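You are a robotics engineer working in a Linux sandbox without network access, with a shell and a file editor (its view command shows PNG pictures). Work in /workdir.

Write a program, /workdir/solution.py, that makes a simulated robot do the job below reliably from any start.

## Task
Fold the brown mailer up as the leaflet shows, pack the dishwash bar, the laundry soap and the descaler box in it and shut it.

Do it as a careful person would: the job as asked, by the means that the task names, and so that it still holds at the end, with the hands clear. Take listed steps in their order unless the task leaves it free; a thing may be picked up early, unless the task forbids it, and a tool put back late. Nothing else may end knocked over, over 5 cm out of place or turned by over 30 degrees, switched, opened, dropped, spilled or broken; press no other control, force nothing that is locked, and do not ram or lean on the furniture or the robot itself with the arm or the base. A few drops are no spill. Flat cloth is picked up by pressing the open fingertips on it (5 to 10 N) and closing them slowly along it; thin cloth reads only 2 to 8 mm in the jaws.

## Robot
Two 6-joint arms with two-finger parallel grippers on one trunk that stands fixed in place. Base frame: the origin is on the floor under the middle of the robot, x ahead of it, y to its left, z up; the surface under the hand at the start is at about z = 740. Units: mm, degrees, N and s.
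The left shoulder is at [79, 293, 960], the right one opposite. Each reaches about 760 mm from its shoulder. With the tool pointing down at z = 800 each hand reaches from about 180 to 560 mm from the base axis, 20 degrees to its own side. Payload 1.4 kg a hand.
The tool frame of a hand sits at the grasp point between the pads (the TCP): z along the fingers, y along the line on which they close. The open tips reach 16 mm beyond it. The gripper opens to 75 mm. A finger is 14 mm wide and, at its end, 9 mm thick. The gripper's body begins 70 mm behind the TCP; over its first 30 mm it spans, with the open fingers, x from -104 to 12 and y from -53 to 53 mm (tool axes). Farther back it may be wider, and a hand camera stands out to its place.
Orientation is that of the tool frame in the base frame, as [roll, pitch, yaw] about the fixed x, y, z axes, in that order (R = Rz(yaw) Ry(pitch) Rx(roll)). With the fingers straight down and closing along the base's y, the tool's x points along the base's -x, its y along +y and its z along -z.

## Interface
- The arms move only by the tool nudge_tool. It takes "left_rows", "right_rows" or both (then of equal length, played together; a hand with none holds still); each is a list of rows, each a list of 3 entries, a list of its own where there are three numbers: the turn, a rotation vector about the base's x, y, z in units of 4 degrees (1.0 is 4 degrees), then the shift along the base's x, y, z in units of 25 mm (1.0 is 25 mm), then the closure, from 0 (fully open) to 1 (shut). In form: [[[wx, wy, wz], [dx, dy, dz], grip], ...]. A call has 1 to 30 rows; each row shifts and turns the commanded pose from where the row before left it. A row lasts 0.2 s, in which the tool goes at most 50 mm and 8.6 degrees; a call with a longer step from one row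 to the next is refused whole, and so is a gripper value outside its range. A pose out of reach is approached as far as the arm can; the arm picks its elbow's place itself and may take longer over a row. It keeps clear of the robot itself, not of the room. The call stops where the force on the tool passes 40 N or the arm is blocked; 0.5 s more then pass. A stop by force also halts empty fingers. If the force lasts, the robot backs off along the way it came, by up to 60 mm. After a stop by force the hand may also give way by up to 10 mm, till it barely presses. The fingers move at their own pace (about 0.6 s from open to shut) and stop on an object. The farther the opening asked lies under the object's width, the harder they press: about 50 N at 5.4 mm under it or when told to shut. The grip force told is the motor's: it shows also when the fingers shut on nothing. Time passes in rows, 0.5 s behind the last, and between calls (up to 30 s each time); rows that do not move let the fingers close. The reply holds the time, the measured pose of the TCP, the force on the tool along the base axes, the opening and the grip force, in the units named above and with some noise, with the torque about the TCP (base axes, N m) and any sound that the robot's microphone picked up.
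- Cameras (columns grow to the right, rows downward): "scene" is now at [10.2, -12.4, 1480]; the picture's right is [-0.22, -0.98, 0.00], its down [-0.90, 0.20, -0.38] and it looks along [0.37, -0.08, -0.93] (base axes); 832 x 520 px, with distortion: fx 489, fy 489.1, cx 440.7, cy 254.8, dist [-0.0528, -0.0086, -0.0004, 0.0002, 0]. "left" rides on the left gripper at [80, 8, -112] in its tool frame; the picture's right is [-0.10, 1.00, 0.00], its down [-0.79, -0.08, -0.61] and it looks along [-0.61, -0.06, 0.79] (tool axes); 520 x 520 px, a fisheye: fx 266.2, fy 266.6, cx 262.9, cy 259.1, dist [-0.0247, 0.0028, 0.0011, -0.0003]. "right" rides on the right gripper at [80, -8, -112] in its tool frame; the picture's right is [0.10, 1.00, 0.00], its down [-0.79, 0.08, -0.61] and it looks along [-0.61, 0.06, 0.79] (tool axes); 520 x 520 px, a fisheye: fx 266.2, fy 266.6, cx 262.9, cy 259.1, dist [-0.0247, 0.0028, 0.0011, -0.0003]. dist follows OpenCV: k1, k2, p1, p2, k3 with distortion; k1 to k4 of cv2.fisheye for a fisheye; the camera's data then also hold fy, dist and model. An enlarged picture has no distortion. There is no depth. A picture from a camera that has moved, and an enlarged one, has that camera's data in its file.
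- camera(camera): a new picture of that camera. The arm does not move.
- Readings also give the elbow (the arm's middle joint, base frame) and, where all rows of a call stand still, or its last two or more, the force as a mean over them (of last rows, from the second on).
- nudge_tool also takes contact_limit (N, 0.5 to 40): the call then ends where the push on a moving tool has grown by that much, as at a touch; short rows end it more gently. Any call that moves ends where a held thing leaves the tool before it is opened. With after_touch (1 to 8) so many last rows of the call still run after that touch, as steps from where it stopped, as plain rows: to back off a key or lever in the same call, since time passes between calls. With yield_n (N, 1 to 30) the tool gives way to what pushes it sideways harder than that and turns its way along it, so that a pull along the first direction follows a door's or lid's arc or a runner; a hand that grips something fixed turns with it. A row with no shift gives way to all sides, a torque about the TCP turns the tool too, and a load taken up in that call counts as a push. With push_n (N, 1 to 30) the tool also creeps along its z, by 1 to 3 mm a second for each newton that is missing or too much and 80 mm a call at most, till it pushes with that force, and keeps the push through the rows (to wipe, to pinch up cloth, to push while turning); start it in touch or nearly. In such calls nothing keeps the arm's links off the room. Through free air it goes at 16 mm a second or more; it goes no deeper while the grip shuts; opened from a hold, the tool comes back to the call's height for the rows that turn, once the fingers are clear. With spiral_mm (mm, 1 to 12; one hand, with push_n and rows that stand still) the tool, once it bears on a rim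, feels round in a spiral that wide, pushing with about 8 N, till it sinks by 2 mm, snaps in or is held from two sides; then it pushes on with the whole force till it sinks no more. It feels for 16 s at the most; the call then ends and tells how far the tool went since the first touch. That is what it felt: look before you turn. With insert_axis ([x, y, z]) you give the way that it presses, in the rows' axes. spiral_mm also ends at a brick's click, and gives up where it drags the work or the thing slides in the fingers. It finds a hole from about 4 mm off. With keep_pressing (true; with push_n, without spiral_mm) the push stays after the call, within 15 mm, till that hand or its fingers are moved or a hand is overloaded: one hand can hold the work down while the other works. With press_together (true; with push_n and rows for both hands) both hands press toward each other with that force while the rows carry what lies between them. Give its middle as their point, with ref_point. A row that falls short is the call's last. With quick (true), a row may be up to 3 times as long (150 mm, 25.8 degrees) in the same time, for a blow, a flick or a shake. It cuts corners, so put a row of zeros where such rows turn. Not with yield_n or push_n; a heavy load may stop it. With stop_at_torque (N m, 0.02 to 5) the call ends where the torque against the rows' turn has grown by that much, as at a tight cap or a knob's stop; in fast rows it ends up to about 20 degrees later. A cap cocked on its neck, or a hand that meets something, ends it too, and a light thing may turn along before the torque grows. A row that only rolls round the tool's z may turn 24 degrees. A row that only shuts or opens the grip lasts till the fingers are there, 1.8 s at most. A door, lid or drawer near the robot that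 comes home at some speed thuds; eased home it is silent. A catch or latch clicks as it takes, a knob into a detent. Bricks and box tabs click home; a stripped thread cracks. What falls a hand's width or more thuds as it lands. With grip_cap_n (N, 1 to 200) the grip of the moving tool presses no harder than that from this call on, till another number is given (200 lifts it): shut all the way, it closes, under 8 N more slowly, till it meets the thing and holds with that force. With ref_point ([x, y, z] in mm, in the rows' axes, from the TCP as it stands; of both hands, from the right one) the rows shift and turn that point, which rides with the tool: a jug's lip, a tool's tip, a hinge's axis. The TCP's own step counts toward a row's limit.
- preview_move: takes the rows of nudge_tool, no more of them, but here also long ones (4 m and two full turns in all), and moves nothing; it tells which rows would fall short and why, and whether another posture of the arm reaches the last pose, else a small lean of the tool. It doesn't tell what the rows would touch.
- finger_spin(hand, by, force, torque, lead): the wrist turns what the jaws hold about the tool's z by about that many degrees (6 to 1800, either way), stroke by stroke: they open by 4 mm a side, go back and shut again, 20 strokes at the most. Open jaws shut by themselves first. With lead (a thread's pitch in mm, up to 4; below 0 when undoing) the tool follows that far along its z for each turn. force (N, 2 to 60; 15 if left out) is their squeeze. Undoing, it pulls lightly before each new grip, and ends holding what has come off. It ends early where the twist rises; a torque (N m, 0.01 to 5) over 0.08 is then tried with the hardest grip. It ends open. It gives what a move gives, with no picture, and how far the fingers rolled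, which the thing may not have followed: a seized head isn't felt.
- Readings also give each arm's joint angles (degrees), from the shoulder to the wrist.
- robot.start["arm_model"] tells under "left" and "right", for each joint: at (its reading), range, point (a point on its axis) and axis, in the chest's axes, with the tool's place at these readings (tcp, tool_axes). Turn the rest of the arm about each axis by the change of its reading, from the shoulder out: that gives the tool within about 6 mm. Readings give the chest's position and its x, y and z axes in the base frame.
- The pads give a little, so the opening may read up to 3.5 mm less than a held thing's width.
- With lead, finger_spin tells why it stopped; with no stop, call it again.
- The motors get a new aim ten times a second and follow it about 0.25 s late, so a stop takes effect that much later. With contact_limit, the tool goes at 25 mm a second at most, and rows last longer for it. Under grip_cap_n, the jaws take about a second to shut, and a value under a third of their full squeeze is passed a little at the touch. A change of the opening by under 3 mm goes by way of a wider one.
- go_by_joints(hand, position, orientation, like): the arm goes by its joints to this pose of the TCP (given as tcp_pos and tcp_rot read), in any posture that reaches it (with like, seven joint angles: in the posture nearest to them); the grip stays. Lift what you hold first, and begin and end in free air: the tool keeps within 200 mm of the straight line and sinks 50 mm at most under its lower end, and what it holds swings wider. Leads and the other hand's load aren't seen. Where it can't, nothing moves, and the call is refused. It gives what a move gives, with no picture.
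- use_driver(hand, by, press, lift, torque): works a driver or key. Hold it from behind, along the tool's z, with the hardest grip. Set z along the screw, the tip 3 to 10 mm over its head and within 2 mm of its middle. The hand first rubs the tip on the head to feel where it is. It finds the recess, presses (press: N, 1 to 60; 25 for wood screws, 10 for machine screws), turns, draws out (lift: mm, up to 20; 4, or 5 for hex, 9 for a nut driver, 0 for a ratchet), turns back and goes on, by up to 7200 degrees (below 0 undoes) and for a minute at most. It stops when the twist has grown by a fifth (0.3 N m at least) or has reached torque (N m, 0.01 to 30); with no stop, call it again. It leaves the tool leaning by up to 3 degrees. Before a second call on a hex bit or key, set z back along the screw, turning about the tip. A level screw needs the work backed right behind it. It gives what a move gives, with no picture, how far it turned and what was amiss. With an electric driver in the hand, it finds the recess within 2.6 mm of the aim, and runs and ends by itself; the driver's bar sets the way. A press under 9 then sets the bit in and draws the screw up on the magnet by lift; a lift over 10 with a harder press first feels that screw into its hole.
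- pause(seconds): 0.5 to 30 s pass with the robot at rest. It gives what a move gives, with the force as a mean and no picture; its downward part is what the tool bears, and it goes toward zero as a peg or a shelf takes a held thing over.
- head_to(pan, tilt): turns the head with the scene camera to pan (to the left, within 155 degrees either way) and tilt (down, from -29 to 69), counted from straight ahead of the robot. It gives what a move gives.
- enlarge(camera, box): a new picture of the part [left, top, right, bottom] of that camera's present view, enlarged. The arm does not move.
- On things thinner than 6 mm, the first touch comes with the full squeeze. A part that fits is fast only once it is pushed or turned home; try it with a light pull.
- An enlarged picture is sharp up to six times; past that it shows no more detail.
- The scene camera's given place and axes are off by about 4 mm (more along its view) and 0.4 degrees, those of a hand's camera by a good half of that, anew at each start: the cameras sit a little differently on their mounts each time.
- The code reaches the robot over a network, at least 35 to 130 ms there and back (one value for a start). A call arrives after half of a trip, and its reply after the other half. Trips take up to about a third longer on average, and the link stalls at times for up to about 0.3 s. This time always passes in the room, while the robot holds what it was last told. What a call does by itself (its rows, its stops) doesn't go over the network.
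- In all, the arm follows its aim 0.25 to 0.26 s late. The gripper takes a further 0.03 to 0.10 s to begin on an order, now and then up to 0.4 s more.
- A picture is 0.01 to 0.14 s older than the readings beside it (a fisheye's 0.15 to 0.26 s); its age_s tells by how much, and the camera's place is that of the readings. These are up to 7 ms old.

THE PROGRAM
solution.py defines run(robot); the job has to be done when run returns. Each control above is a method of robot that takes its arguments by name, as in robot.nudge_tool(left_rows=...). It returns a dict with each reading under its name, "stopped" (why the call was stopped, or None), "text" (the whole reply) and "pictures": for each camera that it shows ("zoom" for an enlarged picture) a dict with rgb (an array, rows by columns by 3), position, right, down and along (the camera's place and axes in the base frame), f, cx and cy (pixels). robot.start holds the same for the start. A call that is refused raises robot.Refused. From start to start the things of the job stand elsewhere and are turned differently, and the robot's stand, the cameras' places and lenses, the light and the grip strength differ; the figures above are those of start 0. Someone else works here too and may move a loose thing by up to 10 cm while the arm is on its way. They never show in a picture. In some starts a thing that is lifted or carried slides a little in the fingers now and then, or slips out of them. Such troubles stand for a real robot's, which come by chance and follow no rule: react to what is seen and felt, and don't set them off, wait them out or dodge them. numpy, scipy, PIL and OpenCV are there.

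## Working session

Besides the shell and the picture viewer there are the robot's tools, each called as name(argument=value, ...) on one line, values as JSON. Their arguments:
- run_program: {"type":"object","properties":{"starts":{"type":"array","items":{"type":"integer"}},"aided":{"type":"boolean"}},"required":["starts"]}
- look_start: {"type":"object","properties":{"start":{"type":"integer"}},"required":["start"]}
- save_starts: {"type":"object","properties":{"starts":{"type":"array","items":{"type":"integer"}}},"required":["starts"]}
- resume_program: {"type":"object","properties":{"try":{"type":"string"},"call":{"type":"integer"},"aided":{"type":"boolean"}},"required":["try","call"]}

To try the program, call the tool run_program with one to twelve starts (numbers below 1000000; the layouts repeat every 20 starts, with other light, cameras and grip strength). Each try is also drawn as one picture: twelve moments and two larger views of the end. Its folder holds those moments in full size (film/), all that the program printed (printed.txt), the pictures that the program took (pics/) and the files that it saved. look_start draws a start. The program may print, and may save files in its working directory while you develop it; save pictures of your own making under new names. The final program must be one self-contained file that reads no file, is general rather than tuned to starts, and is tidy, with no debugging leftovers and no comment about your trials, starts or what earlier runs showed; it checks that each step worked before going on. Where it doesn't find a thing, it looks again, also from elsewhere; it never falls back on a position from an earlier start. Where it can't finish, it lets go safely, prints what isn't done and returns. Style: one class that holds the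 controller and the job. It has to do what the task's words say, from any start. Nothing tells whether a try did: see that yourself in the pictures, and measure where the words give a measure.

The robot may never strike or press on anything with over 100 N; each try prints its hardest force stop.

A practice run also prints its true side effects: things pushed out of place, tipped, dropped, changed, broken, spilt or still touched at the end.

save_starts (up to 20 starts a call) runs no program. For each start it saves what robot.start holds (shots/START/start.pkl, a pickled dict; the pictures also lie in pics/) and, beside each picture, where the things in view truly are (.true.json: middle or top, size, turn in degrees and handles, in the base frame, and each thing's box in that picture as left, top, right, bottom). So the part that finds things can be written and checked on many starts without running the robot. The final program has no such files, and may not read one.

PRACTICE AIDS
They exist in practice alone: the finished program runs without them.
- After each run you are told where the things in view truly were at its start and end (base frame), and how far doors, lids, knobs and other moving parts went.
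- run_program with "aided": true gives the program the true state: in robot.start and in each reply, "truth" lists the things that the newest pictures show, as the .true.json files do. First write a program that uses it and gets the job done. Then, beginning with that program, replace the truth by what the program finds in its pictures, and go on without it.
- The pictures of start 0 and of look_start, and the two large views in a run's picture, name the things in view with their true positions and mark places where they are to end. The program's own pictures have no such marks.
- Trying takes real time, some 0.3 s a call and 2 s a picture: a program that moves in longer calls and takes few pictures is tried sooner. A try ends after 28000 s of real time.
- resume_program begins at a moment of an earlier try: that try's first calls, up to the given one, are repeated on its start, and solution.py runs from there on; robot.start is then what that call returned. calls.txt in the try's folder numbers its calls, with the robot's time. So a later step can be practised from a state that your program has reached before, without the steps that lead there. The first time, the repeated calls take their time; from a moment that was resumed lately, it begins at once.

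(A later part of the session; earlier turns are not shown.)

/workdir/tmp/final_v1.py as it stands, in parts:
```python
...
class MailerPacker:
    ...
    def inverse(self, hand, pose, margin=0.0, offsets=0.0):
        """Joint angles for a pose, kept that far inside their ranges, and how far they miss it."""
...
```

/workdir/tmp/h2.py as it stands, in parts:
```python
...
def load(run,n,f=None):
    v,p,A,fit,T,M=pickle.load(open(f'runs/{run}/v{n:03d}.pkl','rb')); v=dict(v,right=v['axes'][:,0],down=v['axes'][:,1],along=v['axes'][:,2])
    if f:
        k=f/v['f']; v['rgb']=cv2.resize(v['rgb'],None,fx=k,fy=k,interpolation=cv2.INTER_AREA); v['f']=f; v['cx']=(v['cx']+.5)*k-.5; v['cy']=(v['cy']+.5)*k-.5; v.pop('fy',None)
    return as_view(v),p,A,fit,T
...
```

run_program(starts=[100,101,102,103,104,105,106,107,108,109], aided=false)

```text
start 100: the program ran to its end; ended at 807 s after 540 calls; force stops 1, the hardest at 40 N; side effects: none; picture: runs/125_start100/film.png
truly, at the start (base frame, mm): brown mailer middle [272.0, -117.0, 741.0], turned -77.0 degrees; dishwash bar middle [530.0, 202.0, 752.0], turned 95.0 degrees; brown mailer inside top [276.0, -116.0, 743.0], turned -77.0 degrees; laundry soap middle [446.0, 189.0, 752.0], turned 98.0 degrees; descaler box middle [362.0, 177.0, 752.0], turned 102.0 degrees; brown mailer back wall middle [367.0, -94.0, 741.0], turned to -0.0 degrees (shut 90.0, open 0.0); picking tray middle [446.0, 189.0, 745.0], turned 98.0 degrees; brown mailer left back ear middle [335.0, 37.0, 741.0], turned to 0.0 degrees (shut 90.0, open 0.0); brown mailer left lid wing middle [435.0, 46.0, 741.0], turned to 0.0 degrees (shut 90.0, open 0.0); brown mailer right back ear middle [397.0, -226.0,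 741.0], turned to 0.0 degrees (shut 90.0, open 0.0); brown mailer front wall middle [177.0, -139.0, 741.0], turned to 0.0 degrees (shut 90.0, open 0.0); brown mailer right outer wall middle [304.0, -253.0, 741.0], turned to 0.0 degrees (shut 90.0, open 0.0); brown mailer lid middle [461.0, -72.0, 741.0], turned to 0.0 degrees (shut 90.0, open 0.0); brown mailer left outer wall middle [240.0, 20.0, 741.0], turned to 0.0 degrees (shut 90.0, open 0.0); shelf divider middle [360.0, 347.0, 775.0], turned 0.0 degrees; brown mailer left inner wall middle [224.0, 87.0, 741.0], turned to 0.0 degrees (shut 90.0, open 0.0)
truly, at the end (base frame, mm): brown mailer middle [335.0, -94.0, 741.0], turned -110.0 degrees; dishwash bar middle [314.0, -154.0, 751.0], turned -19.0 degrees; brown mailer inside top [339.0, -96.0, 743.0], turned -110.0 degrees; laundry soap middle [333.0, -107.0, 751.0], turned 161.0 degrees; descaler box middle [356.0, -42.0, 751.0], turned 158.0 degrees; bath cleaner card middle [196.0, 524.0, 778.0], turned -90.0 degrees; shelf divider middle [260.0, 347.0, 775.0], turned 0.0 degrees; shelf divider middle [310.0, 347.0, 775.0], turned 0.0 degrees; shelf divider middle [360.0, 347.0, 775.0], turned 0.0 degrees; shelf divider middle [410.0, 347.0, 775.0], turned 0.0 degrees; divider holder middle [360.0, 347.0, 750.0], turned -90.0 degrees; shelf divider middle [460.0, 347.0, 775.0], turned 0.0 degrees; card holder middle [195.0, 692.0, 750.0], turned -90.0 degrees; brown mailer right wall top middle [299.0, -193.0, 804.0], turned to 90.8 degrees (shut 90.0, open 0.0); brown mailer right outer wall middle [298.0, -196.0, 773.0], turned to 89.5 degrees (shut 90.0, open 0.0); brown mailer right lid wing middle [307.0, -188.0, 778.0], turned to 89.4 degrees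 (shut 90.0, open 0.0)
truly, parts that move: brown mailer back wall turns from 90 (shut) to 0 (open) degrees: -0 at the start, -0.1 to 145.6 on the way, 85.8 at the end; brown mailer left back ear turns from 90 (shut) to 0 (open) degrees: 0 at the start, -20.8 to 160 on the way, 89.5 at the end; brown mailer left lid wing turns from 90 (shut) to 0 (open) degrees: 0 at the start, 0 to 172 on the way, 93.3 at the end; brown mailer right back ear turns from 90 (shut) to 0 (open) degrees: 0 at the start, -20.8 to 154.9 on the way, 89.5 at the end; brown mailer front wall turns from 90 (shut) to 0 (open) degrees: 0 at the start, 0 to 150 on the way, 87.3 at the end; brown mailer right outer wall turns from 90 (shut) to 0 (open) degrees: 0 at the start, 0 to 90.4 on the way, 89.5 at the end; brown mailer lid turns from 90 (shut) to 0 (open) degrees: 0 at the start, -122.6 to 96.2 on the way, 96.2 at the end; brown mailer left outer wall turns from 90 (shut) to 0 (open) degrees: 0 at the start, 0 to 90.5 on the way, 89.5 at the end
The mailer is folded, packed and shut.

start 101: the program ran to its end; ended at 841 s after 545 calls; force stops 1, the hardest at 40 N; side effects: none; picture: runs/125_start101/film.png
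truly, at the start (base frame, mm): brown mailer middle [221.0, -178.0, 741.0], turned -94.0 degrees; dishwash bar middle [232.0, 182.0, 752.0], turned -95.0 degrees; brown mailer inside top [225.0, -179.0, 743.0], turned -94.0 degrees; laundry soap middle [317.0, 180.0, 752.0], turned -91.0 degrees; descaler box middle [402.0, 177.0, 752.0], turned -88.0 degrees; brown mailer back wall middle [319.0, -185.0, 741.0], turned to -0.0 degrees (shut 90.0, open 0.0); brown mailer left back ear middle [326.0, -50.0, 741.0], turned to 0.0 degrees (shut 90.0, open 0.0); brown mailer lid middle [415.0, -191.0, 741.0], turned to -0.0 degrees (shut 90.0, open 0.0); picking tray middle [317.0, 180.0, 745.0], turned -91.0 degrees; brown mailer left outer wall middle [230.0, -39.0, 741.0], turned to 0.0 degrees (shut 90.0, open 0.0); brown mailer left lid wing middle [425.0, -71.0, 741.0], turned to 0.0 degrees (shut 90.0, open 0.0); brown mailer left wall top middle [233.0, -4.0, 741.0], turned to 0.0 degrees (shut 90.0, open 0.0); brown mailer right back ear middle [309.0, -319.0, 741.0], turned to 0.0 degrees (shut 90.0, open 0.0); brown mailer front wall middle [123.0, -172.0, 741.0], turned to 0.0 degrees (shut 90.0, open 0.0); brown mailer left inner wall middle [235.0, 30.0, 741.0], turned to 0.0 degrees (shut 90.0, open 0.0); brown mailer right outer wall middle [212.0, -318.0, 741.0], turned to 0.0 degrees (shut 90.0, open 0.0)
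truly, at the end (base frame, mm): brown mailer middle [341.0, -100.0, 741.0], turned -112.0 degrees; dishwash bar middle [317.0, -153.0, 751.0], turned -20.0 degrees; brown mailer inside top [345.0, -102.0, 743.0], turned -112.0 degrees; laundry soap middle [339.0, -107.0, 751.0], turned -22.0 degrees; descaler box middle [362.0, -42.0, 751.0], turned -22.0 degrees; shelf divider middle [260.0, 397.0, 775.0], turned 0.0 degrees; shelf divider middle [310.0, 397.0, 775.0], turned 0.0 degrees; bath cleaner card middle [196.0, 574.0, 778.0], turned -90.0 degrees; shelf divider middle [360.0, 397.0, 775.0], turned 0.0 degrees; shelf divider middle [410.0, 397.0, 775.0], turned 0.0 degrees; divider holder middle [360.0, 397.0, 750.0], turned -90.0 degrees; shelf divider middle [460.0, 397.0, 775.0], turned 0.0 degrees; brown mailer right wall top middle [302.0, -198.0, 804.0], turned to 90.7 degrees (shut 90.0, open 0.0); brown mailer right outer wall middle [301.0, -201.0, 773.0], turned to 89.6 degrees (shut 90.0, open 0.0); brown mailer right lid wing middle [310.0, -192.0, 778.0], turned to 91.6 degrees (shut 90.0, open 0.0); brown mailer right inner wall middle [304.0, -194.0, 773.0], turned to 88.7 degrees (shut 90.0, open 0.0)
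truly, parts that move: brown mailer back wall turns from 90 (shut) to 0 (open) degrees: -0 at the start, -0.1 to 144.1 on the way, 86.1 at the end; brown mailer left back ear turns from 90 (shut) to 0 (open) degrees: 0 at the start, -17.4 to 150.7 on the way, 89.6 at the end; brown mailer lid turns from 90 (shut) to 0 (open) degrees: -0 at the start, -120.8 to 95.9 on the way, 95.9 at the end; brown mailer left outer wall turns from 90 (shut) to 0 (open) degrees: 0 at the start, 0 to 90.4 on the way, 89.6 at the end; brown mailer left lid wing turns from 90 (shut) to 0 (open) degrees: 0 at the start, 0 to 172 on the way, 95.2 at the end; brown mailer left wall top turns from 90 (shut) to 0 (open) degrees: 0 at the start, 0 to 99.7 on the way, 91.9 at the end; brown mailer right back ear turns from 90 (shut) to 0 (open) degrees: 0 at the start, -17.4 to 159 on the way, 89.6 at the end; brown mailer front wall turns from 90 (shut) to 0 (open) degrees: 0 at the start, 0 to 147 on the way, 91.2 at the end
The mailer is folded, packed and shut.

start 102: the program ran to its end; ended at 798 s after 541 calls; force stops 0; side effects: none; picture: runs/125_start102/film.png
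truly, at the start (base frame, mm): brown mailer middle [325.0, -84.0, 741.0], turned -100.0 degrees; dishwash bar middle [571.0, 236.0, 752.0], turned 91.0 degrees; brown mailer inside top [329.0, -85.0, 743.0], turned -100.0 degrees; laundry soap middle [486.0, 230.0, 752.0], turned 94.0 degrees; descaler box middle [402.0, 225.0, 752.0], turned 97.0 degrees; brown mailer front wall middle [229.0, -67.0, 741.0], turned to 0.0 degrees (shut 90.0, open 0.0); brown mailer left inner wall middle [361.0, 122.0, 741.0], turned to 0.0 degrees (shut 90.0, open 0.0); brown mailer left wall top middle [355.0, 88.0, 741.0], turned to 0.0 degrees (shut 90.0, open 0.0); brown mailer left front ear middle [253.0, 65.0, 741.0], turned to -0.0 degrees (shut 90.0, open 0.0); brown mailer left outer wall middle [349.0, 53.0, 741.0], turned to 0.0 degrees (shut 90.0, open 0.0); picking tray middle [486.0, 230.0, 745.0], turned 94.0 degrees; brown mailer back wall middle [421.0, -102.0, 741.0], turned to -0.0 degrees (shut 90.0, open 0.0); brown mailer right front ear middle [206.0, -200.0, 741.0], turned to -0.0 degrees (shut 90.0, open 0.0); shelf divider middle [360.0, 397.0, 775.0], turned 0.0 degrees; brown mailer right outer wall middle [300.0, -222.0, 741.0], turned to 0.0 degrees (shut 90.0, open 0.0); brown mailer left back ear middle [444.0, 31.0, 741.0], turned to 0.0 degrees (shut 90.0, open 0.0)
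truly, at the end (base frame, mm): brown mailer middle [326.0, -93.0, 741.0], turned -108.0 degrees; dishwash bar middle [304.0, -153.0, 751.0], turned -19.0 degrees; brown mailer inside top [330.0, -95.0, 743.0], turned -108.0 degrees; laundry soap middle [322.0, -101.0, 751.0], turned -19.0 degrees; descaler box middle [341.0, -38.0, 751.0], turned -18.0 degrees; bath cleaner card middle [296.0, 574.0, 778.0], turned -90.0 degrees; shelf divider middle [360.0, 397.0, 775.0], turned 0.0 degrees; shelf divider middle [410.0, 397.0, 775.0], turned 0.0 degrees; floor wash card middle [296.0, 686.0, 778.0], turned -90.0 degrees; shelf divider middle [460.0, 397.0, 775.0], turned 0.0 degrees; divider holder middle [460.0, 397.0, 750.0], turned -90.0 degrees; brown mailer right wall top middle [293.0, -193.0, 804.0], turned to 92.2 degrees (shut 90.0, open 0.0); shelf divider middle [510.0, 397.0, 775.0], turned 0.0 degrees; brown mailer right outer wall middle [292.0, -196.0, 773.0], turned to 89.5 degrees (shut 90.0, open 0.0); card holder middle [295.0, 742.0, 750.0], turned -90.0 degrees; brown mailer right lid wing middle [299.0, -187.0, 779.0], turned to 89.7 degrees (shut 90.0, open 0.0)
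truly, parts that move: brown mailer front wall turns from 90 (shut) to 0 (open) degrees: 0 at the start, 0 to 143.6 on the way, 85.8 at the end; brown mailer left inner wall turns from 90 (shut) to 0 (open) degrees: 0 at the start, 0 to 111.3 on the way, 99.3 at the end; brown mailer left wall top turns from 90 (shut) to 0 (open) degrees: 0 at the start, 0 to 98.5 on the way, 79.9 at the end; brown mailer left front ear turns from 90 (shut) to 0 (open) degrees: -0 at the start, -19.9 to 166.6 on the way, 89.6 at the end; brown mailer left outer wall turns from 90 (shut) to 0 (open) degrees: 0 at the start, -0.5 to 90.6 on the way, 89.6 at the end; brown mailer back wall turns from 90 (shut) to 0 (open) degrees: -0 at the start, -0.1 to 151 on the way, 87.9 at the end; brown mailer right front ear turns from 90 (shut) to 0 (open) degrees: -0 at the start, -19.9 to 152 on the way, 89.5 at the end; brown mailer right outer wall turns from 90 (shut) to 0 (open) degrees: 0 at the start, 0 to 90.4 on the way, 89.5 at the end
The mailer is folded, packed and shut.

start 103: the program ran to its end; ended at 819 s after 546 calls; force stops 0; side effects: none; picture: runs/125_start103/film.png
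truly, at the start (base frame, mm): brown mailer middle [286.0, -107.0, 741.0], turned -83.0 degrees; dishwash bar middle [458.0, 279.0, 752.0], turned 86.0 degrees; brown mailer inside top [290.0, -107.0, 743.0], turned -83.0 degrees; laundry soap middle [373.0, 280.0, 752.0], turned 89.0 degrees; descaler box middle [288.0, 281.0, 752.0], turned 93.0 degrees; brown mailer left outer wall middle [270.0, 32.0, 741.0], turned to 0.0 degrees (shut 90.0, open 0.0); brown mailer left wall top middle [266.0, 66.0, 741.0], turned to 0.0 degrees (shut 90.0, open 0.0); brown mailer left front ear middle [175.0, 16.0, 741.0], turned to -0.0 degrees (shut 90.0, open 0.0); brown mailer left back ear middle [367.0, 38.0, 741.0], turned to 0.0 degrees (shut 90.0, open 0.0); brown mailer front wall middle [189.0, -119.0, 741.0], turned to 0.0 degrees (shut 90.0, open 0.0); brown mailer back wall middle [384.0, -96.0, 741.0], turned to -0.0 degrees (shut 90.0, open 0.0); brown mailer left inner wall middle [263.0, 100.0, 741.0], turned to 0.0 degrees (shut 90.0, open 0.0); picking tray middle [373.0, 280.0, 745.0], turned 89.0 degrees; brown mailer left lid wing middle [467.0, 35.0, 741.0], turned to 0.0 degrees (shut 90.0, open 0.0); brown mailer lid middle [480.0, -85.0, 741.0], turned to 0.0 degrees (shut 90.0, open 0.0); brown mailer right outer wall middle [302.0, -246.0, 741.0], turned to 0.0 degrees (shut 90.0, open 0.0)
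truly, at the end (base frame, mm): brown mailer middle [326.0, -76.0, 741.0], turned -115.0 degrees; dishwash bar middle [300.0, -129.0, 751.0], turned -24.0 degrees; brown mailer inside top [329.0, -78.0, 743.0], turned -115.0 degrees; laundry soap middle [324.0, -83.0, 751.0], turned -26.0 degrees; descaler box middle [351.0, -18.0, 751.0], turned -25.0 degrees; shelf divider middle [260.0, 447.0, 775.0], turned 0.0 degrees; shelf divider middle [310.0, 447.0, 775.0], turned 0.0 degrees; shelf divider middle [360.0, 447.0, 775.0], turned 0.0 degrees; shelf divider middle [410.0, 447.0, 775.0], turned 0.0 degrees; divider holder middle [360.0, 447.0, 750.0], turned -90.0 degrees; shelf divider middle [460.0, 447.0, 775.0], turned 0.0 degrees; picking tray middle [376.0, 280.0, 745.0], turned 89.0 degrees; brown mailer right wall top middle [281.0, -171.0, 805.0], turned to 80.4 degrees (shut 90.0, open 0.0); brown mailer right outer wall middle [279.0, -174.0, 773.0], turned to 89.6 degrees (shut 90.0, open 0.0); brown mailer right lid wing middle [290.0, -166.0, 778.0], turned to 92.1 degrees (shut 90.0, open 0.0); brown mailer right inner wall middle [282.0, -168.0, 775.0], turned to 98.8 degrees (shut 90.0, open 0.0)
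truly, parts that move: brown mailer left outer wall turns from 90 (shut) to 0 (open) degrees: 0 at the start, 0 to 90.4 on the way, 89.6 at the end; brown mailer left wall top turns from 90 (shut) to 0 (open) degrees: 0 at the start, 0 to 99.3 on the way, 81.9 at the end; brown mailer left front ear turns from 90 (shut) to 0 (open) degrees: -0 at the start, -27.9 to 153.4 on the way, 89.9 at the end; brown mailer left back ear turns from 90 (shut) to 0 (open) degrees: 0 at the start, -22.1 to 153.8 on the way, 89.6 at the end; brown mailer front wall turns from 90 (shut) to 0 (open) degrees: 0 at the start, 0 to 146.6 on the way, 84.1 at the end; brown mailer back wall turns from 90 (shut) to 0 (open) degrees: -0 at the start, -0.1 to 145.9 on the way, 85.1 at the end; brown mailer left inner wall turns from 90 (shut) to 0 (open) degrees: 0 at the start, 0 to 111.8 on the way, 97.4 at the end; brown mailer left lid wing turns from 90 (shut) to 0 (open) degrees: 0 at the start, 0 to 172 on the way, 92.8 at the end
The mailer is folded, packed and shut.

start 104: the program ran to its end; ended at 675 s after 441 calls; force stops 0; side effects: parcel soap is still touched; picture: runs/125_start104/film.png
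truly, at the start (base frame, mm): brown mailer middle [285.0, -275.0, 741.0], turned -74.0 degrees; dishwash bar middle [292.0, 187.0, 752.0], turned -98.0 degrees; brown mailer inside top [288.0, -273.0, 743.0], turned -74.0 degrees; laundry soap middle [377.0, 180.0, 752.0], turned -95.0 degrees; descaler box middle [462.0, 173.0, 752.0], turned -91.0 degrees; brown mailer back wall middle [379.0, -248.0, 741.0], turned to -0.0 degrees (shut 90.0, open 0.0); brown mailer left back ear middle [341.0, -118.0, 741.0], turned to 0.0 degrees (shut 90.0, open 0.0); picking tray middle [377.0, 180.0, 745.0], turned -95.0 degrees; brown mailer left outer wall middle [246.0, -140.0, 741.0], turned to 0.0 degrees (shut 90.0, open 0.0); brown mailer lid middle [472.0, -221.0, 741.0], turned to 0.0 degrees (shut 90.0, open 0.0); brown mailer left wall top middle [237.0, -106.0, 741.0], turned to 0.0 degrees (shut 90.0, open 0.0); brown mailer left lid wing middle [440.0, -105.0, 741.0], turned to 0.0 degrees (shut 90.0, open 0.0); brown mailer front wall middle [191.0, -301.0, 741.0], turned to 0.0 degrees (shut 90.0, open 0.0); brown mailer left inner wall middle [228.0, -73.0, 741.0], turned to 0.0 degrees (shut 90.0, open 0.0); brown mailer right back ear middle [414.0, -378.0, 741.0], turned to 0.0 degrees (shut 90.0, open 0.0); brown mailer left front ear middle [155.0, -171.0, 741.0], turned to -0.0 degrees (shut 90.0, open 0.0)
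truly, at the end (base frame, mm): brown mailer middle [359.0, -97.0, 741.0], turned -112.0 degrees; dishwash bar middle [333.0, -149.0, 751.0], turned -22.0 degrees; brown mailer inside top [363.0, -98.0, 743.0], turned -112.0 degrees; laundry soap middle [367.0, 158.0, 854.0], turned -94.0 degrees; descaler box middle [463.0, 173.0, 752.0], turned -91.0 degrees; picking tray middle [379.0, 180.0, 745.0], turned -95.0 degrees; brown mailer left front ear middle [362.0, 15.0, 774.0], turned to 89.6 degrees (shut 90.0, open 0.0); brown mailer left wall top middle [398.0, 1.0, 805.0], turned to 84.3 degrees (shut 90.0, open 0.0); brown mailer left outer wall middle [399.0, 4.0, 773.0], turned to 89.6 degrees (shut 90.0, open 0.0); brown mailer left inner wall middle [397.0, -2.0, 774.0], turned to 95.0 degrees (shut 90.0, open 0.0); brown mailer left back ear middle [434.0, -13.0, 773.0], turned to 89.6 degrees (shut 90.0, open 0.0); shelf divider middle [360.0, 347.0, 775.0], turned 0.0 degrees; shelf divider middle [410.0, 347.0, 775.0], turned 0.0 degrees; shelf divider middle [310.0, 347.0, 775.0], turned 0.0 degrees; divider holder middle [360.0, 347.0, 750.0], turned -90.0 degrees; shelf divider middle [460.0, 347.0, 775.0], turned 0.0 degrees
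truly, parts that move: brown mailer back wall turns from 90 (shut) to 0 (open) degrees: -0 at the start, -0.1 to 145.3 on the way, 86.7 at the end; brown mailer left back ear turns from 90 (shut) to 0 (open) degrees: 0 at the start, -20.5 to 155.3 on the way, 89.6 at the end; brown mailer left outer wall turns from 90 (shut) to 0 (open) degrees: 0 at the start, 0 to 90.5 on the way, 89.6 at the end; brown mailer lid turns from 90 (shut) to 0 (open) degrees: 0 at the start, -122.1 to 0.1 on the way, -68.6 at the end; brown mailer left wall top turns from 90 (shut) to 0 (open) degrees: 0 at the start, 0 to 99.4 on the way, 84.3 at the end; brown mailer left lid wing turns from 90 (shut) to 0 (open) degrees: 0 at the start, 0 to 172 on the way, 93 at the end; brown mailer front wall turns from 90 (shut) to 0 (open) degrees: 0 at the start, 0 to 146.4 on the way, 86.4 at the end; brown mailer left inner wall turns from 90 (shut) to 0 (open) degrees: 0 at the start, 0 to 111.9 on the way, 95 at the end
Stopped because the left hand does not reach its work. Not done: pack the products, raise the lid, fold the tuck, shut the lid.
While letting go: the left hand does not reach its work.
While letting go: the left hand does not reach its work.

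start 105: the program ran to its end; ended at 809 s after 540 calls; force stops 0; side effects: none; picture: runs/125_start105/film.png
truly, at the start (base frame, mm): brown mailer middle [302.0, -256.0, 741.0], turned -55.0 degrees; dishwash bar middle [449.0, 157.0, 752.0], turned 95.0 degrees; brown mailer inside top [305.0, -253.0, 743.0], turned -55.0 degrees; laundry soap middle [365.0, 145.0, 752.0], turned 98.0 degrees; descaler box middle [281.0, 133.0, 752.0], turned 102.0 degrees; brown mailer left back ear middle [304.0, -90.0, 741.0], turned to 0.0 degrees (shut 90.0, open 0.0); brown mailer left inner wall middle [182.0, -84.0, 741.0], turned to 0.0 degrees (shut 90.0, open 0.0); brown mailer back wall middle [382.0, -200.0, 741.0], turned to -0.0 degrees (shut 90.0, open 0.0); picking tray middle [365.0, 145.0, 745.0], turned 98.0 degrees; brown mailer left lid wing middle [394.0, -45.0, 741.0], turned to 0.0 degrees (shut 90.0, open 0.0); brown mailer left wall top middle [202.0, -112.0, 741.0], turned to 0.0 degrees (shut 90.0, open 0.0); brown mailer front wall middle [221.0, -311.0, 741.0], turned to 0.0 degrees (shut 90.0, open 0.0); brown mailer left outer wall middle [222.0, -141.0, 741.0], turned to 0.0 degrees (shut 90.0, open 0.0); brown mailer right outer wall middle [382.0, -371.0, 741.0], turned to 0.0 degrees (shut 90.0, open 0.0); brown mailer right back ear middle [458.0, -311.0, 741.0], turned to 0.0 degrees (shut 90.0, open 0.0); brown mailer lid middle [461.0, -145.0, 741.0], turned to 0.0 degrees (shut 90.0, open 0.0)
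truly, at the end (base frame, mm): brown mailer middle [334.0, -86.0, 741.0], turned -109.0 degrees; dishwash bar middle [314.0, -140.0, 751.0], turned 161.0 degrees; brown mailer inside top [337.0, -87.0, 743.0], turned -109.0 degrees; laundry soap middle [336.0, -86.0, 751.0], turned 161.0 degrees; descaler box middle [352.0, -27.0, 751.0], turned 160.0 degrees; bath cleaner card middle [196.0, 524.0, 778.0], turned -90.0 degrees; shelf divider middle [260.0, 347.0, 775.0], turned 0.0 degrees; shelf divider middle [310.0, 347.0, 775.0], turned 0.0 degrees; shelf divider middle [360.0, 347.0, 775.0], turned 0.0 degrees; shelf divider middle [410.0, 347.0, 775.0], turned 0.0 degrees; divider holder middle [360.0, 347.0, 750.0], turned -90.0 degrees; shelf divider middle [460.0, 347.0, 775.0], turned 0.0 degrees; card holder middle [195.0, 692.0, 750.0], turned -90.0 degrees; brown mailer right wall top middle [299.0, -185.0, 805.0], turned to 90.4 degrees (shut 90.0, open 0.0); brown mailer right outer wall middle [297.0, -188.0, 773.0], turned to 89.5 degrees (shut 90.0, open 0.0); brown mailer right inner wall middle [300.0, -182.0, 773.0], turned to 89.0 degrees (shut 90.0, open 0.0)
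truly, parts that move: brown mailer left back ear turns from 90 (shut) to 0 (open) degrees: 0 at the start, -17.5 to 152.1 on the way, 89.6 at the end; brown mailer left inner wall turns from 90 (shut) to 0 (open) degrees: 0 at the start, 0 to 111.3 on the way, 88.2 at the end; brown mailer back wall turns from 90 (shut) to 0 (open) degrees: -0 at the start, -0.1 to 144.1 on the way, 87.6 at the end; brown mailer left lid wing turns from 90 (shut) to 0 (open) degrees: 0 at the start, 0 to 172 on the way, 95 at the end; brown mailer left wall top turns from 90 (shut) to 0 (open) degrees: 0 at the start, 0 to 99.7 on the way, 91.2 at the end; brown mailer front wall turns from 90 (shut) to 0 (open) degrees: 0 at the start, 0 to 147.1 on the way, 86.5 at the end; brown mailer left outer wall turns from 90 (shut) to 0 (open) degrees: 0 at the start, 0 to 90.4 on the way, 89.5 at the end; brown mailer right outer wall turns from 90 (shut) to 0 (open) degrees: 0 at the start, 0 to 90.4 on the way, 89.5 at the end
The mailer is folded, packed and shut.

start 106: the program ran to its end; ended at 821 s after 551 calls; force stops 0; side effects: none; picture: runs/125_start106/film.png
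truly, at the start (base frame, mm): brown mailer middle [282.0, -136.0, 741.0], turned -116.0 degrees; dishwash bar middle [270.0, 276.0, 752.0], turned -108.0 degrees; brown mailer inside top [286.0, -137.0, 743.0], turned -116.0 degrees; laundry soap middle [352.0, 254.0, 752.0], turned -105.0 degrees; descaler box middle [434.0, 232.0, 752.0], turned -102.0 degrees; brown mailer front wall middle [194.0, -93.0, 741.0], turned to 0.0 degrees (shut 90.0, open 0.0); brown mailer left front ear middle [253.0, 28.0, 741.0], turned to -0.0 degrees (shut 90.0, open 0.0); brown mailer left outer wall middle [343.0, -10.0, 741.0], turned to 0.0 degrees (shut 90.0, open 0.0); picking tray middle [352.0, 254.0, 745.0], turned -105.0 degrees; brown mailer left wall top middle [358.0, 22.0, 741.0], turned to 0.0 degrees (shut 90.0, open 0.0); brown mailer left inner wall middle [373.0, 53.0, 741.0], turned to 0.0 degrees (shut 90.0, open 0.0); brown mailer back wall middle [370.0, -178.0, 741.0], turned to -0.0 degrees (shut 90.0, open 0.0); brown mailer left back ear middle [428.0, -56.0, 741.0], turned to 0.0 degrees (shut 90.0, open 0.0); brown mailer right front ear middle [136.0, -215.0, 741.0], turned to -0.0 degrees (shut 90.0, open 0.0); brown mailer right outer wall middle [221.0, -262.0, 741.0], turned to 0.0 degrees (shut 90.0, open 0.0); shelf divider middle [310.0, 447.0, 775.0], turned 0.0 degrees
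truly, at the end (base frame, mm): brown mailer middle [315.0, -78.0, 741.0], turned -110.0 degrees; dishwash bar middle [295.0, -136.0, 751.0], turned 160.0 degrees; brown mailer inside top [319.0, -80.0, 743.0], turned -110.0 degrees; laundry soap middle [311.0, -86.0, 751.0], turned 160.0 degrees; descaler box middle [336.0, -23.0, 751.0], turned 160.0 degrees; shelf divider middle [260.0, 447.0, 775.0], turned 0.0 degrees; shelf divider middle [310.0, 447.0, 775.0], turned 0.0 degrees; shelf divider middle [360.0, 447.0, 775.0], turned 0.0 degrees; shelf divider middle [410.0, 447.0, 775.0], turned 0.0 degrees; divider holder middle [360.0, 447.0, 750.0], turned -90.0 degrees; shelf divider middle [460.0, 447.0, 775.0], turned 0.0 degrees; picking tray middle [352.0, 254.0, 745.0], turned -105.0 degrees; brown mailer right wall top middle [278.0, -177.0, 805.0], turned to 86.2 degrees (shut 90.0, open 0.0); brown mailer right outer wall middle [277.0, -180.0, 773.0], turned to 89.5 degrees (shut 90.0, open 0.0); brown mailer right lid wing middle [284.0, -169.0, 782.0], turned to 92.8 degrees (shut 90.0, open 0.0); brown mailer right inner wall middle [280.0, -174.0, 774.0], turned to 93.2 degrees (shut 90.0, open 0.0)
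truly, parts that move: brown mailer front wall turns from 90 (shut) to 0 (open) degrees: 0 at the start, 0 to 150 on the way, 84.3 at the end; brown mailer left front ear turns from 90 (shut) to 0 (open) degrees: -0 at the start, -40.2 to 154.4 on the way, 89.7 at the end; brown mailer left outer wall turns from 90 (shut) to 0 (open) degrees: 0 at the start, 0 to 90.4 on the way, 89.5 at the end; brown mailer left wall top turns from 90 (shut) to 0 (open) degrees: 0 at the start, 0 to 99.5 on the way, 86.1 at the end; brown mailer left inner wall turns from 90 (shut) to 0 (open) degrees: 0 at the start, 0 to 110.8 on the way, 93.3 at the end; brown mailer back wall turns from 90 (shut) to 0 (open) degrees: -0 at the start, -0.1 to 145.1 on the way, 87.1 at the end; brown mailer left back ear turns from 90 (shut) to 0 (open) degrees: 0 at the start, -20.3 to 154.6 on the way, 89.6 at the end; brown mailer right front ear turns from 90 (shut) to 0 (open) degrees: -0 at the start, -40.2 to 158.9 on the way, 89.8 at the end
The mailer is folded, packed and shut.

start 107: the program ran to its end; ended at 798 s after 542 calls; force stops 0; side effects: none; picture: runs/125_start107/film.png
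truly, at the start (base frame, mm): brown mailer middle [284.0, -142.0, 741.0], turned -83.0 degrees; dishwash bar middle [263.0, 218.0, 752.0], turned -104.0 degrees; brown mailer inside top [288.0, -142.0, 743.0], turned -83.0 degrees; laundry soap middle [346.0, 203.0, 752.0], turned -100.0 degrees; descaler box middle [430.0, 188.0, 752.0], turned -97.0 degrees; brown mailer front wall middle [187.0, -153.0, 741.0], turned to 0.0 degrees (shut 90.0, open 0.0); picking tray middle [346.0, 203.0, 745.0], turned -100.0 degrees; brown mailer left outer wall middle [268.0, -3.0, 741.0], turned to 0.0 degrees (shut 90.0, open 0.0); brown mailer left inner wall middle [260.0, 66.0, 741.0], turned to 0.0 degrees (shut 90.0, open 0.0); brown mailer left front ear middle [173.0, -19.0, 741.0], turned to -0.0 degrees (shut 90.0, open 0.0); brown mailer back wall middle [382.0, -131.0, 741.0], turned to -0.0 degrees (shut 90.0, open 0.0); brown mailer left wall top middle [264.0, 31.0, 741.0], turned to 0.0 degrees (shut 90.0, open 0.0); brown mailer left back ear middle [365.0, 3.0, 741.0], turned to 0.0 degrees (shut 90.0, open 0.0); brown mailer right outer wall middle [300.0, -281.0, 741.0], turned to 0.0 degrees (shut 90.0, open 0.0); brown mailer right front ear middle [203.0, -287.0, 741.0], turned to -0.0 degrees (shut 90.0, open 0.0); brown mailer right back ear middle [396.0, -265.0, 741.0], turned to 0.0 degrees (shut 90.0, open 0.0)
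truly, at the end (base frame, mm): brown mailer middle [340.0, -78.0, 741.0], turned -110.0 degrees; dishwash bar middle [320.0, -135.0, 751.0], turned 161.0 degrees; brown mailer inside top [343.0, -80.0, 743.0], turned -110.0 degrees; laundry soap middle [335.0, -85.0, 751.0], turned 161.0 degrees; descaler box middle [362.0, -20.0, 751.0], turned 160.0 degrees; shelf divider middle [260.0, 447.0, 775.0], turned 0.0 degrees; shelf divider middle [310.0, 447.0, 775.0], turned 0.0 degrees; shelf divider middle [360.0, 447.0, 775.0], turned 0.0 degrees; shelf divider middle [410.0, 447.0, 775.0], turned 0.0 degrees; divider holder middle [360.0, 447.0, 750.0], turned -90.0 degrees; shelf divider middle [460.0, 447.0, 775.0], turned 0.0 degrees; brown mailer right wall top middle [304.0, -177.0, 805.0], turned to 81.1 degrees (shut 90.0, open 0.0); brown mailer right outer wall middle [303.0, -180.0, 773.0], turned to 89.6 degrees (shut 90.0, open 0.0); brown mailer right inner wall middle [305.0, -174.0, 775.0], turned to 98.2 degrees (shut 90.0, open 0.0); brown mailer right lid wing middle [308.0, -169.0, 779.0], turned to 91.2 degrees (shut 90.0, open 0.0); brown mailer right front ear middle [269.0, -165.0, 772.0], turned to 89.6 degrees (shut 90.0, open 0.0)
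truly, parts that move: brown mailer front wall turns from 90 (shut) to 0 (open) degrees: 0 at the start, 0 to 145.7 on the way, 88.7 at the end; brown mailer left outer wall turns from 90 (shut) to 0 (open) degrees: 0 at the start, 0 to 90.5 on the way, 89.6 at the end; brown mailer left inner wall turns from 90 (shut) to 0 (open) degrees: 0 at the start, 0 to 111.5 on the way, 94 at the end; brown mailer left front ear turns from 90 (shut) to 0 (open) degrees: -0 at the start, -25.5 to 155.1 on the way, 89.6 at the end; brown mailer back wall turns from 90 (shut) to 0 (open) degrees: -0 at the start, -0.1 to 145.2 on the way, 89.6 at the end; brown mailer left wall top turns from 90 (shut) to 0 (open) degrees: 0 at the start, 0 to 98.9 on the way, 85.3 at the end; brown mailer left back ear turns from 90 (shut) to 0 (open) degrees: 0 at the start, -19.8 to 161 on the way, 89.6 at the end; brown mailer right outer wall turns from 90 (shut) to 0 (open) degrees: 0 at the start, 0 to 90.5 on the way, 89.6 at the end
The mailer is folded, packed and shut.

start 108: the program ran to its end; ended at 824 s after 542 calls; force stops 1, the hardest at 40 N; side effects: none; picture: runs/125_start108/film.png
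truly, at the start (base frame, mm): brown mailer middle [235.0, -159.0, 741.0], turned -92.0 degrees; dishwash bar middle [426.0, 243.0, 752.0], turned 70.0 degrees; brown mailer inside top [239.0, -159.0, 743.0], turned -92.0 degrees; laundry soap middle [345.0, 267.0, 752.0], turned 74.0 degrees; descaler box middle [263.0, 291.0, 752.0], turned 77.0 degrees; brown mailer left back ear middle [337.0, -28.0, 741.0], turned to 0.0 degrees (shut 90.0, open 0.0); brown mailer back wall middle [333.0, -163.0, 741.0], turned to -0.0 degrees (shut 90.0, open 0.0); brown mailer left outer wall middle [241.0, -19.0, 741.0], turned to 0.0 degrees (shut 90.0, open 0.0); brown mailer left lid wing middle [436.0, -47.0, 741.0], turned to 0.0 degrees (shut 90.0, open 0.0); brown mailer left wall top middle [242.0, 16.0, 741.0], turned to 0.0 degrees (shut 90.0, open 0.0); brown mailer lid middle [430.0, -167.0, 741.0], turned to -0.0 degrees (shut 90.0, open 0.0); brown mailer left inner wall middle [244.0, 50.0, 741.0], turned to 0.0 degrees (shut 90.0, open 0.0); brown mailer left front ear middle [144.0, -20.0, 741.0], turned to -0.0 degrees (shut 90.0, open 0.0); picking tray middle [345.0, 267.0, 745.0], turned 74.0 degrees; brown mailer front wall middle [138.0, -155.0, 741.0], turned to 0.0 degrees (shut 90.0, open 0.0); brown mailer right back ear middle [326.0, -298.0, 741.0], turned to 0.0 degrees (shut 90.0, open 0.0)
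truly, at the end (base frame, mm): brown mailer middle [342.0, -84.0, 741.0], turned -110.0 degrees; dishwash bar middle [322.0, -138.0, 751.0], turned -19.0 degrees; brown mailer inside top [346.0, -86.0, 743.0], turned -110.0 degrees; laundry soap middle [337.0, -91.0, 751.0], turned -20.0 degrees; descaler box middle [361.0, -23.0, 751.0], turned -19.0 degrees; shelf divider middle [260.0, 447.0, 775.0], turned 0.0 degrees; shelf divider middle [310.0, 447.0, 775.0], turned 0.0 degrees; shelf divider middle [360.0, 447.0, 775.0], turned 0.0 degrees; shelf divider middle [410.0, 447.0, 775.0], turned 0.0 degrees; divider holder middle [360.0, 447.0, 750.0], turned -90.0 degrees; shelf divider middle [460.0, 447.0, 775.0], turned 0.0 degrees; picking tray middle [350.0, 266.0, 745.0], turned 74.0 degrees; brown mailer right wall top middle [306.0, -183.0, 805.0], turned to 86.1 degrees (shut 90.0, open 0.0); brown mailer right outer wall middle [305.0, -186.0, 773.0], turned to 89.5 degrees (shut 90.0, open 0.0); brown mailer right inner wall middle [307.0, -180.0, 774.0], turned to 93.3 degrees (shut 90.0, open 0.0); brown mailer right lid wing middle [315.0, -176.0, 778.0], turned to 93.7 degrees (shut 90.0, open 0.0)
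truly, parts that move: brown mailer left back ear turns from 90 (shut) to 0 (open) degrees: 0 at the start, -17.1 to 155.3 on the way, 89.6 at the end; brown mailer back wall turns from 90 (shut) to 0 (open) degrees: -0 at the start, -0.1 to 143.9 on the way, 85.5 at the end; brown mailer left outer wall turns from 90 (shut) to 0 (open) degrees: 0 at the start, 0 to 90.4 on the way, 89.5 at the end; brown mailer left lid wing turns from 90 (shut) to 0 (open) degrees: 0 at the start, 0 to 172 on the way, 93.6 at the end; brown mailer left wall top turns from 90 (shut) to 0 (open) degrees: 0 at the start, 0 to 99.2 on the way, 85.9 at the end; brown mailer lid turns from 90 (shut) to 0 (open) degrees: -0 at the start, -121.1 to 96.6 on the way, 96.5 at the end; brown mailer left inner wall turns from 90 (shut) to 0 (open) degrees: 0 at the start, 0 to 111.2 on the way, 93.5 at the end; brown mailer left front ear turns from 90 (shut) to 0 (open) degrees: -0 at the start, -35.3 to 150.9 on the way, 89.6 at the end
The mailer is folded, packed and shut.

start 109: the program ran to its end; ended at 838 s after 547 calls; force stops 0; side effects: none; picture: runs/125_start109/film.png
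truly, at the start (base frame, mm): brown mailer middle [383.0, -268.0, 741.0], turned -71.0 degrees; dishwash bar middle [559.0, 227.0, 752.0], turned 176.0 degrees; brown mailer inside top [387.0, -267.0, 743.0], turned -71.0 degrees; laundry soap middle [558.0, 142.0, 752.0], turned 180.0 degrees; descaler box middle [558.0, 57.0, 752.0], turned -177.0 degrees; bath cleaner card middle [296.0, 524.0, 778.0], turned -90.0 degrees; brown mailer left outer wall middle [337.0, -136.0, 741.0], turned to 0.0 degrees (shut 90.0, open 0.0); brown mailer left front ear middle [247.0, -173.0, 741.0], turned to -0.0 degrees (shut 90.0, open 0.0); brown mailer left wall top middle [326.0, -103.0, 741.0], turned to 0.0 degrees (shut 90.0, open 0.0); shelf divider middle [360.0, 347.0, 775.0], turned 0.0 degrees; brown mailer left inner wall middle [314.0, -71.0, 741.0], turned to 0.0 degrees (shut 90.0, open 0.0); shelf divider middle [410.0, 347.0, 775.0], turned 0.0 degrees; brown mailer front wall middle [291.0, -300.0, 741.0], turned to 0.0 degrees (shut 90.0, open 0.0); brown mailer left back ear middle [430.0, -109.0, 741.0], turned to 0.0 degrees (shut 90.0, open 0.0); floor wash card middle [296.0, 636.0, 778.0], turned -90.0 degrees; shelf divider middle [460.0, 347.0, 775.0], turned 0.0 degrees
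truly, at the end (base frame, mm): brown mailer middle [339.0, -81.0, 741.0], turned -113.0 degrees; dishwash bar middle [314.0, -137.0, 751.0], turned 158.0 degrees; brown mailer inside top [343.0, -83.0, 743.0], turned -113.0 degrees; laundry soap middle [335.0, -91.0, 751.0], turned 160.0 degrees; descaler box middle [358.0, -23.0, 751.0], turned 156.0 degrees; bath cleaner card middle [296.0, 524.0, 778.0], turned -90.0 degrees; floor wash card middle [296.0, 636.0, 778.0], turned -90.0 degrees; shelf divider middle [360.0, 347.0, 775.0], turned 0.0 degrees; shelf divider middle [410.0, 347.0, 775.0], turned 0.0 degrees; shelf divider middle [460.0, 347.0, 775.0], turned 0.0 degrees; card holder middle [295.0, 692.0, 750.0], turned -90.0 degrees; divider holder middle [460.0, 347.0, 750.0], turned -90.0 degrees; toilet gel card middle [296.0, 748.0, 778.0], turned -90.0 degrees; brown mailer right wall top middle [299.0, -179.0, 805.0], turned to 84.0 degrees (shut 90.0, open 0.0); shelf divider middle [510.0, 347.0, 775.0], turned 0.0 degrees; brown mailer right outer wall middle [298.0, -182.0, 773.0], turned to 89.6 degrees (shut 90.0, open 0.0)
truly, parts that move: brown mailer left outer wall turns from 90 (shut) to 0 (open) degrees: 0 at the start, 0 to 90.4 on the way, 89.6 at the end; brown mailer left front ear turns from 90 (shut) to 0 (open) degrees: -0 at the start, -19.7 to 153.2 on the way, 89.6 at the end; brown mailer left wall top turns from 90 (shut) to 0 (open) degrees: 0 at the start, 0 to 98.5 on the way, 80.7 at the end; brown mailer left inner wall turns from 90 (shut) to 0 (open) degrees: 0 at the start, 0 to 111.9 on the way, 98.5 at the end; brown mailer front wall turns from 90 (shut) to 0 (open) degrees: 0 at the start, 0 to 143.6 on the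 way, 85.9 at the end; brown mailer left back ear turns from 90 (shut) to 0 (open) degrees: 0 at the start, -25.9 to 154.3 on the way, 89.6 at the end; brown mailer right front ear turns from 90 (shut) to 0 (open) degrees: -0 at the start, -19.7 to 153.7 on the way, 89.6 at the end; brown mailer right outer wall turns from 90 (shut) to 0 (open) degrees: 0 at the start, 0 to 90.4 on the way, 89.6 at the end
The mailer is folded, packed and shut.
```

```bash
cd /workdir; tail -22 runs/125_start104/calls.txt | cut -c1-330; ls runs/125_start104/pics | tail -6; for d in runs/125_start10?; do echo $d $(grep -c "left the tool" $d/calls.txt); done
```

```text
420 644.4 s nudge_tool
421 645.2 s nudge_tool
422 646.2 s nudge_tool
423 647.5 s nudge_tool
424 648.7 s nudge_tool
425 649.5 s nudge_tool
426 653.8 s nudge_tool
427 653.9 s camera
428 658.3 s nudge_tool
429 658.4 s camera
430 664.1 s nudge_tool
431 665.1 s nudge_tool
432 665.9 s nudge_tool
433 666.7 s nudge_tool
434 668.4 s nudge_tool
435 669.6 s nudge_tool
436 670.4 s nudge_tool
437 671.4 s nudge_tool
438 672.6 s nudge_tool
439 673.5 s nudge_tool
440 674.4 s nudge_tool
441 675.2 s nudge_tool
459_left.json
459_left.png
469_scene.json
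469_scene.png
471_left.json
471_left.png
runs/125_start100 0
runs/125_start101 0
runs/125_start102 0
runs/125_start103 0
runs/125_start104 0
runs/125_start105 0
runs/125_start106 0
runs/125_start107 0
runs/125_start108 0
runs/125_start109 0
```

View /workdir/runs/125_start104/film.png

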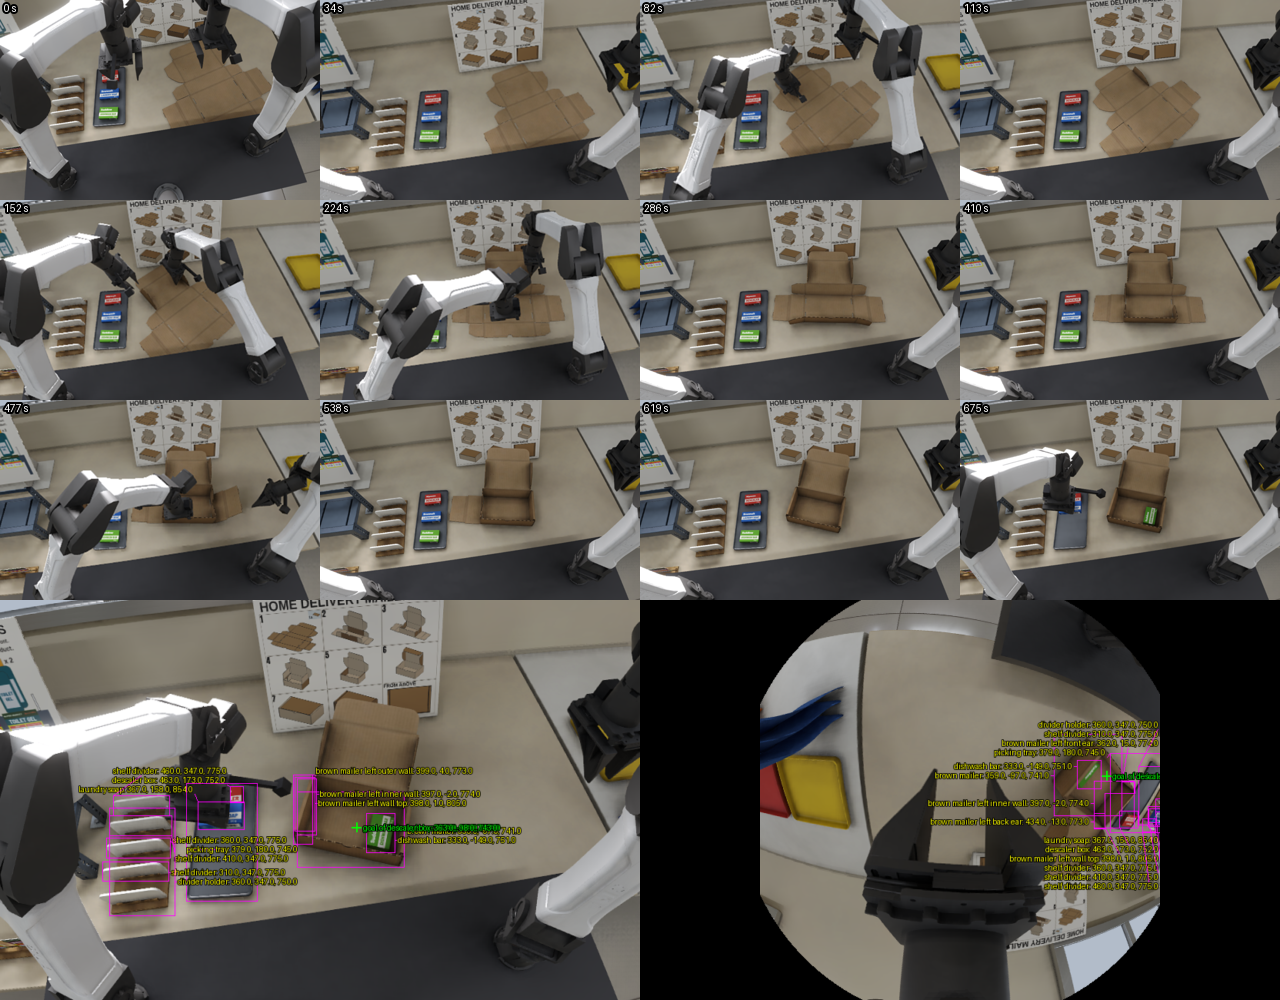

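```bash
cd /workdir && cat > tmp/j.py <<'E'
import runpy,pickle,json,numpy as np
G=runpy.run_path('tmp/final_v1.py')
class R: start=pickle.load(open('shots/4/start.pkl','rb'))
d=G['MailerPacker'](R)
c=json.load(open('runs/125_start104/pics/471_left.json'))
A=np.array([c['right'],c['down'],c['along']]).T; ma,mp=d.mount['left']; axes=A@ma.T; p=np.array(c['position'])-axes@mp
print(np.array(R.start['arm_model']['left']['range'])[G['JOINTS']].T)
for dz in(-45,0,40,65,110):
    q,m=d.inverse('left',(axes,p+[0,0,dz])); print((p+[0,0,dz]).round(),q.round(1),round(m,2))
E
python3 tmp/j.py
```

```text
[[-148.  -88.    2.  -88.    2. -118.]
 [ 173.  118.  175.   88.  178.  118.]]
[375. 184. 764.] [ 18.5  29.  120.7  24.2  72.4 -71.1] 0.0
[375. 184. 809.] [ 18.5  22.3 117.8  33.8  72.4 -71.1] 0.0
[375. 184. 849.] [ 18.5  17.6 113.8  42.5  72.4 -71.1] 0.03
[375. 184. 874.] [ 18.5  15.3 110.6  48.   72.4 -71.1] 0.02
[375. 184. 919.] [ 18.5  12.4 103.5  58.   72.4 -71.1] 0.02
```

```bash
cd /workdir && cat > solution.py <<'E'
import pickle
def run(robot):
    s={k:v for k,v in robot.start.items() if k!='pictures'}
    pickle.dump(s,open('at.pkl','wb')); print({k:v for k,v in s.items() if k.startswith('left')})
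    raise SystemError('readings saved')
E
```

```text
(no output)
```

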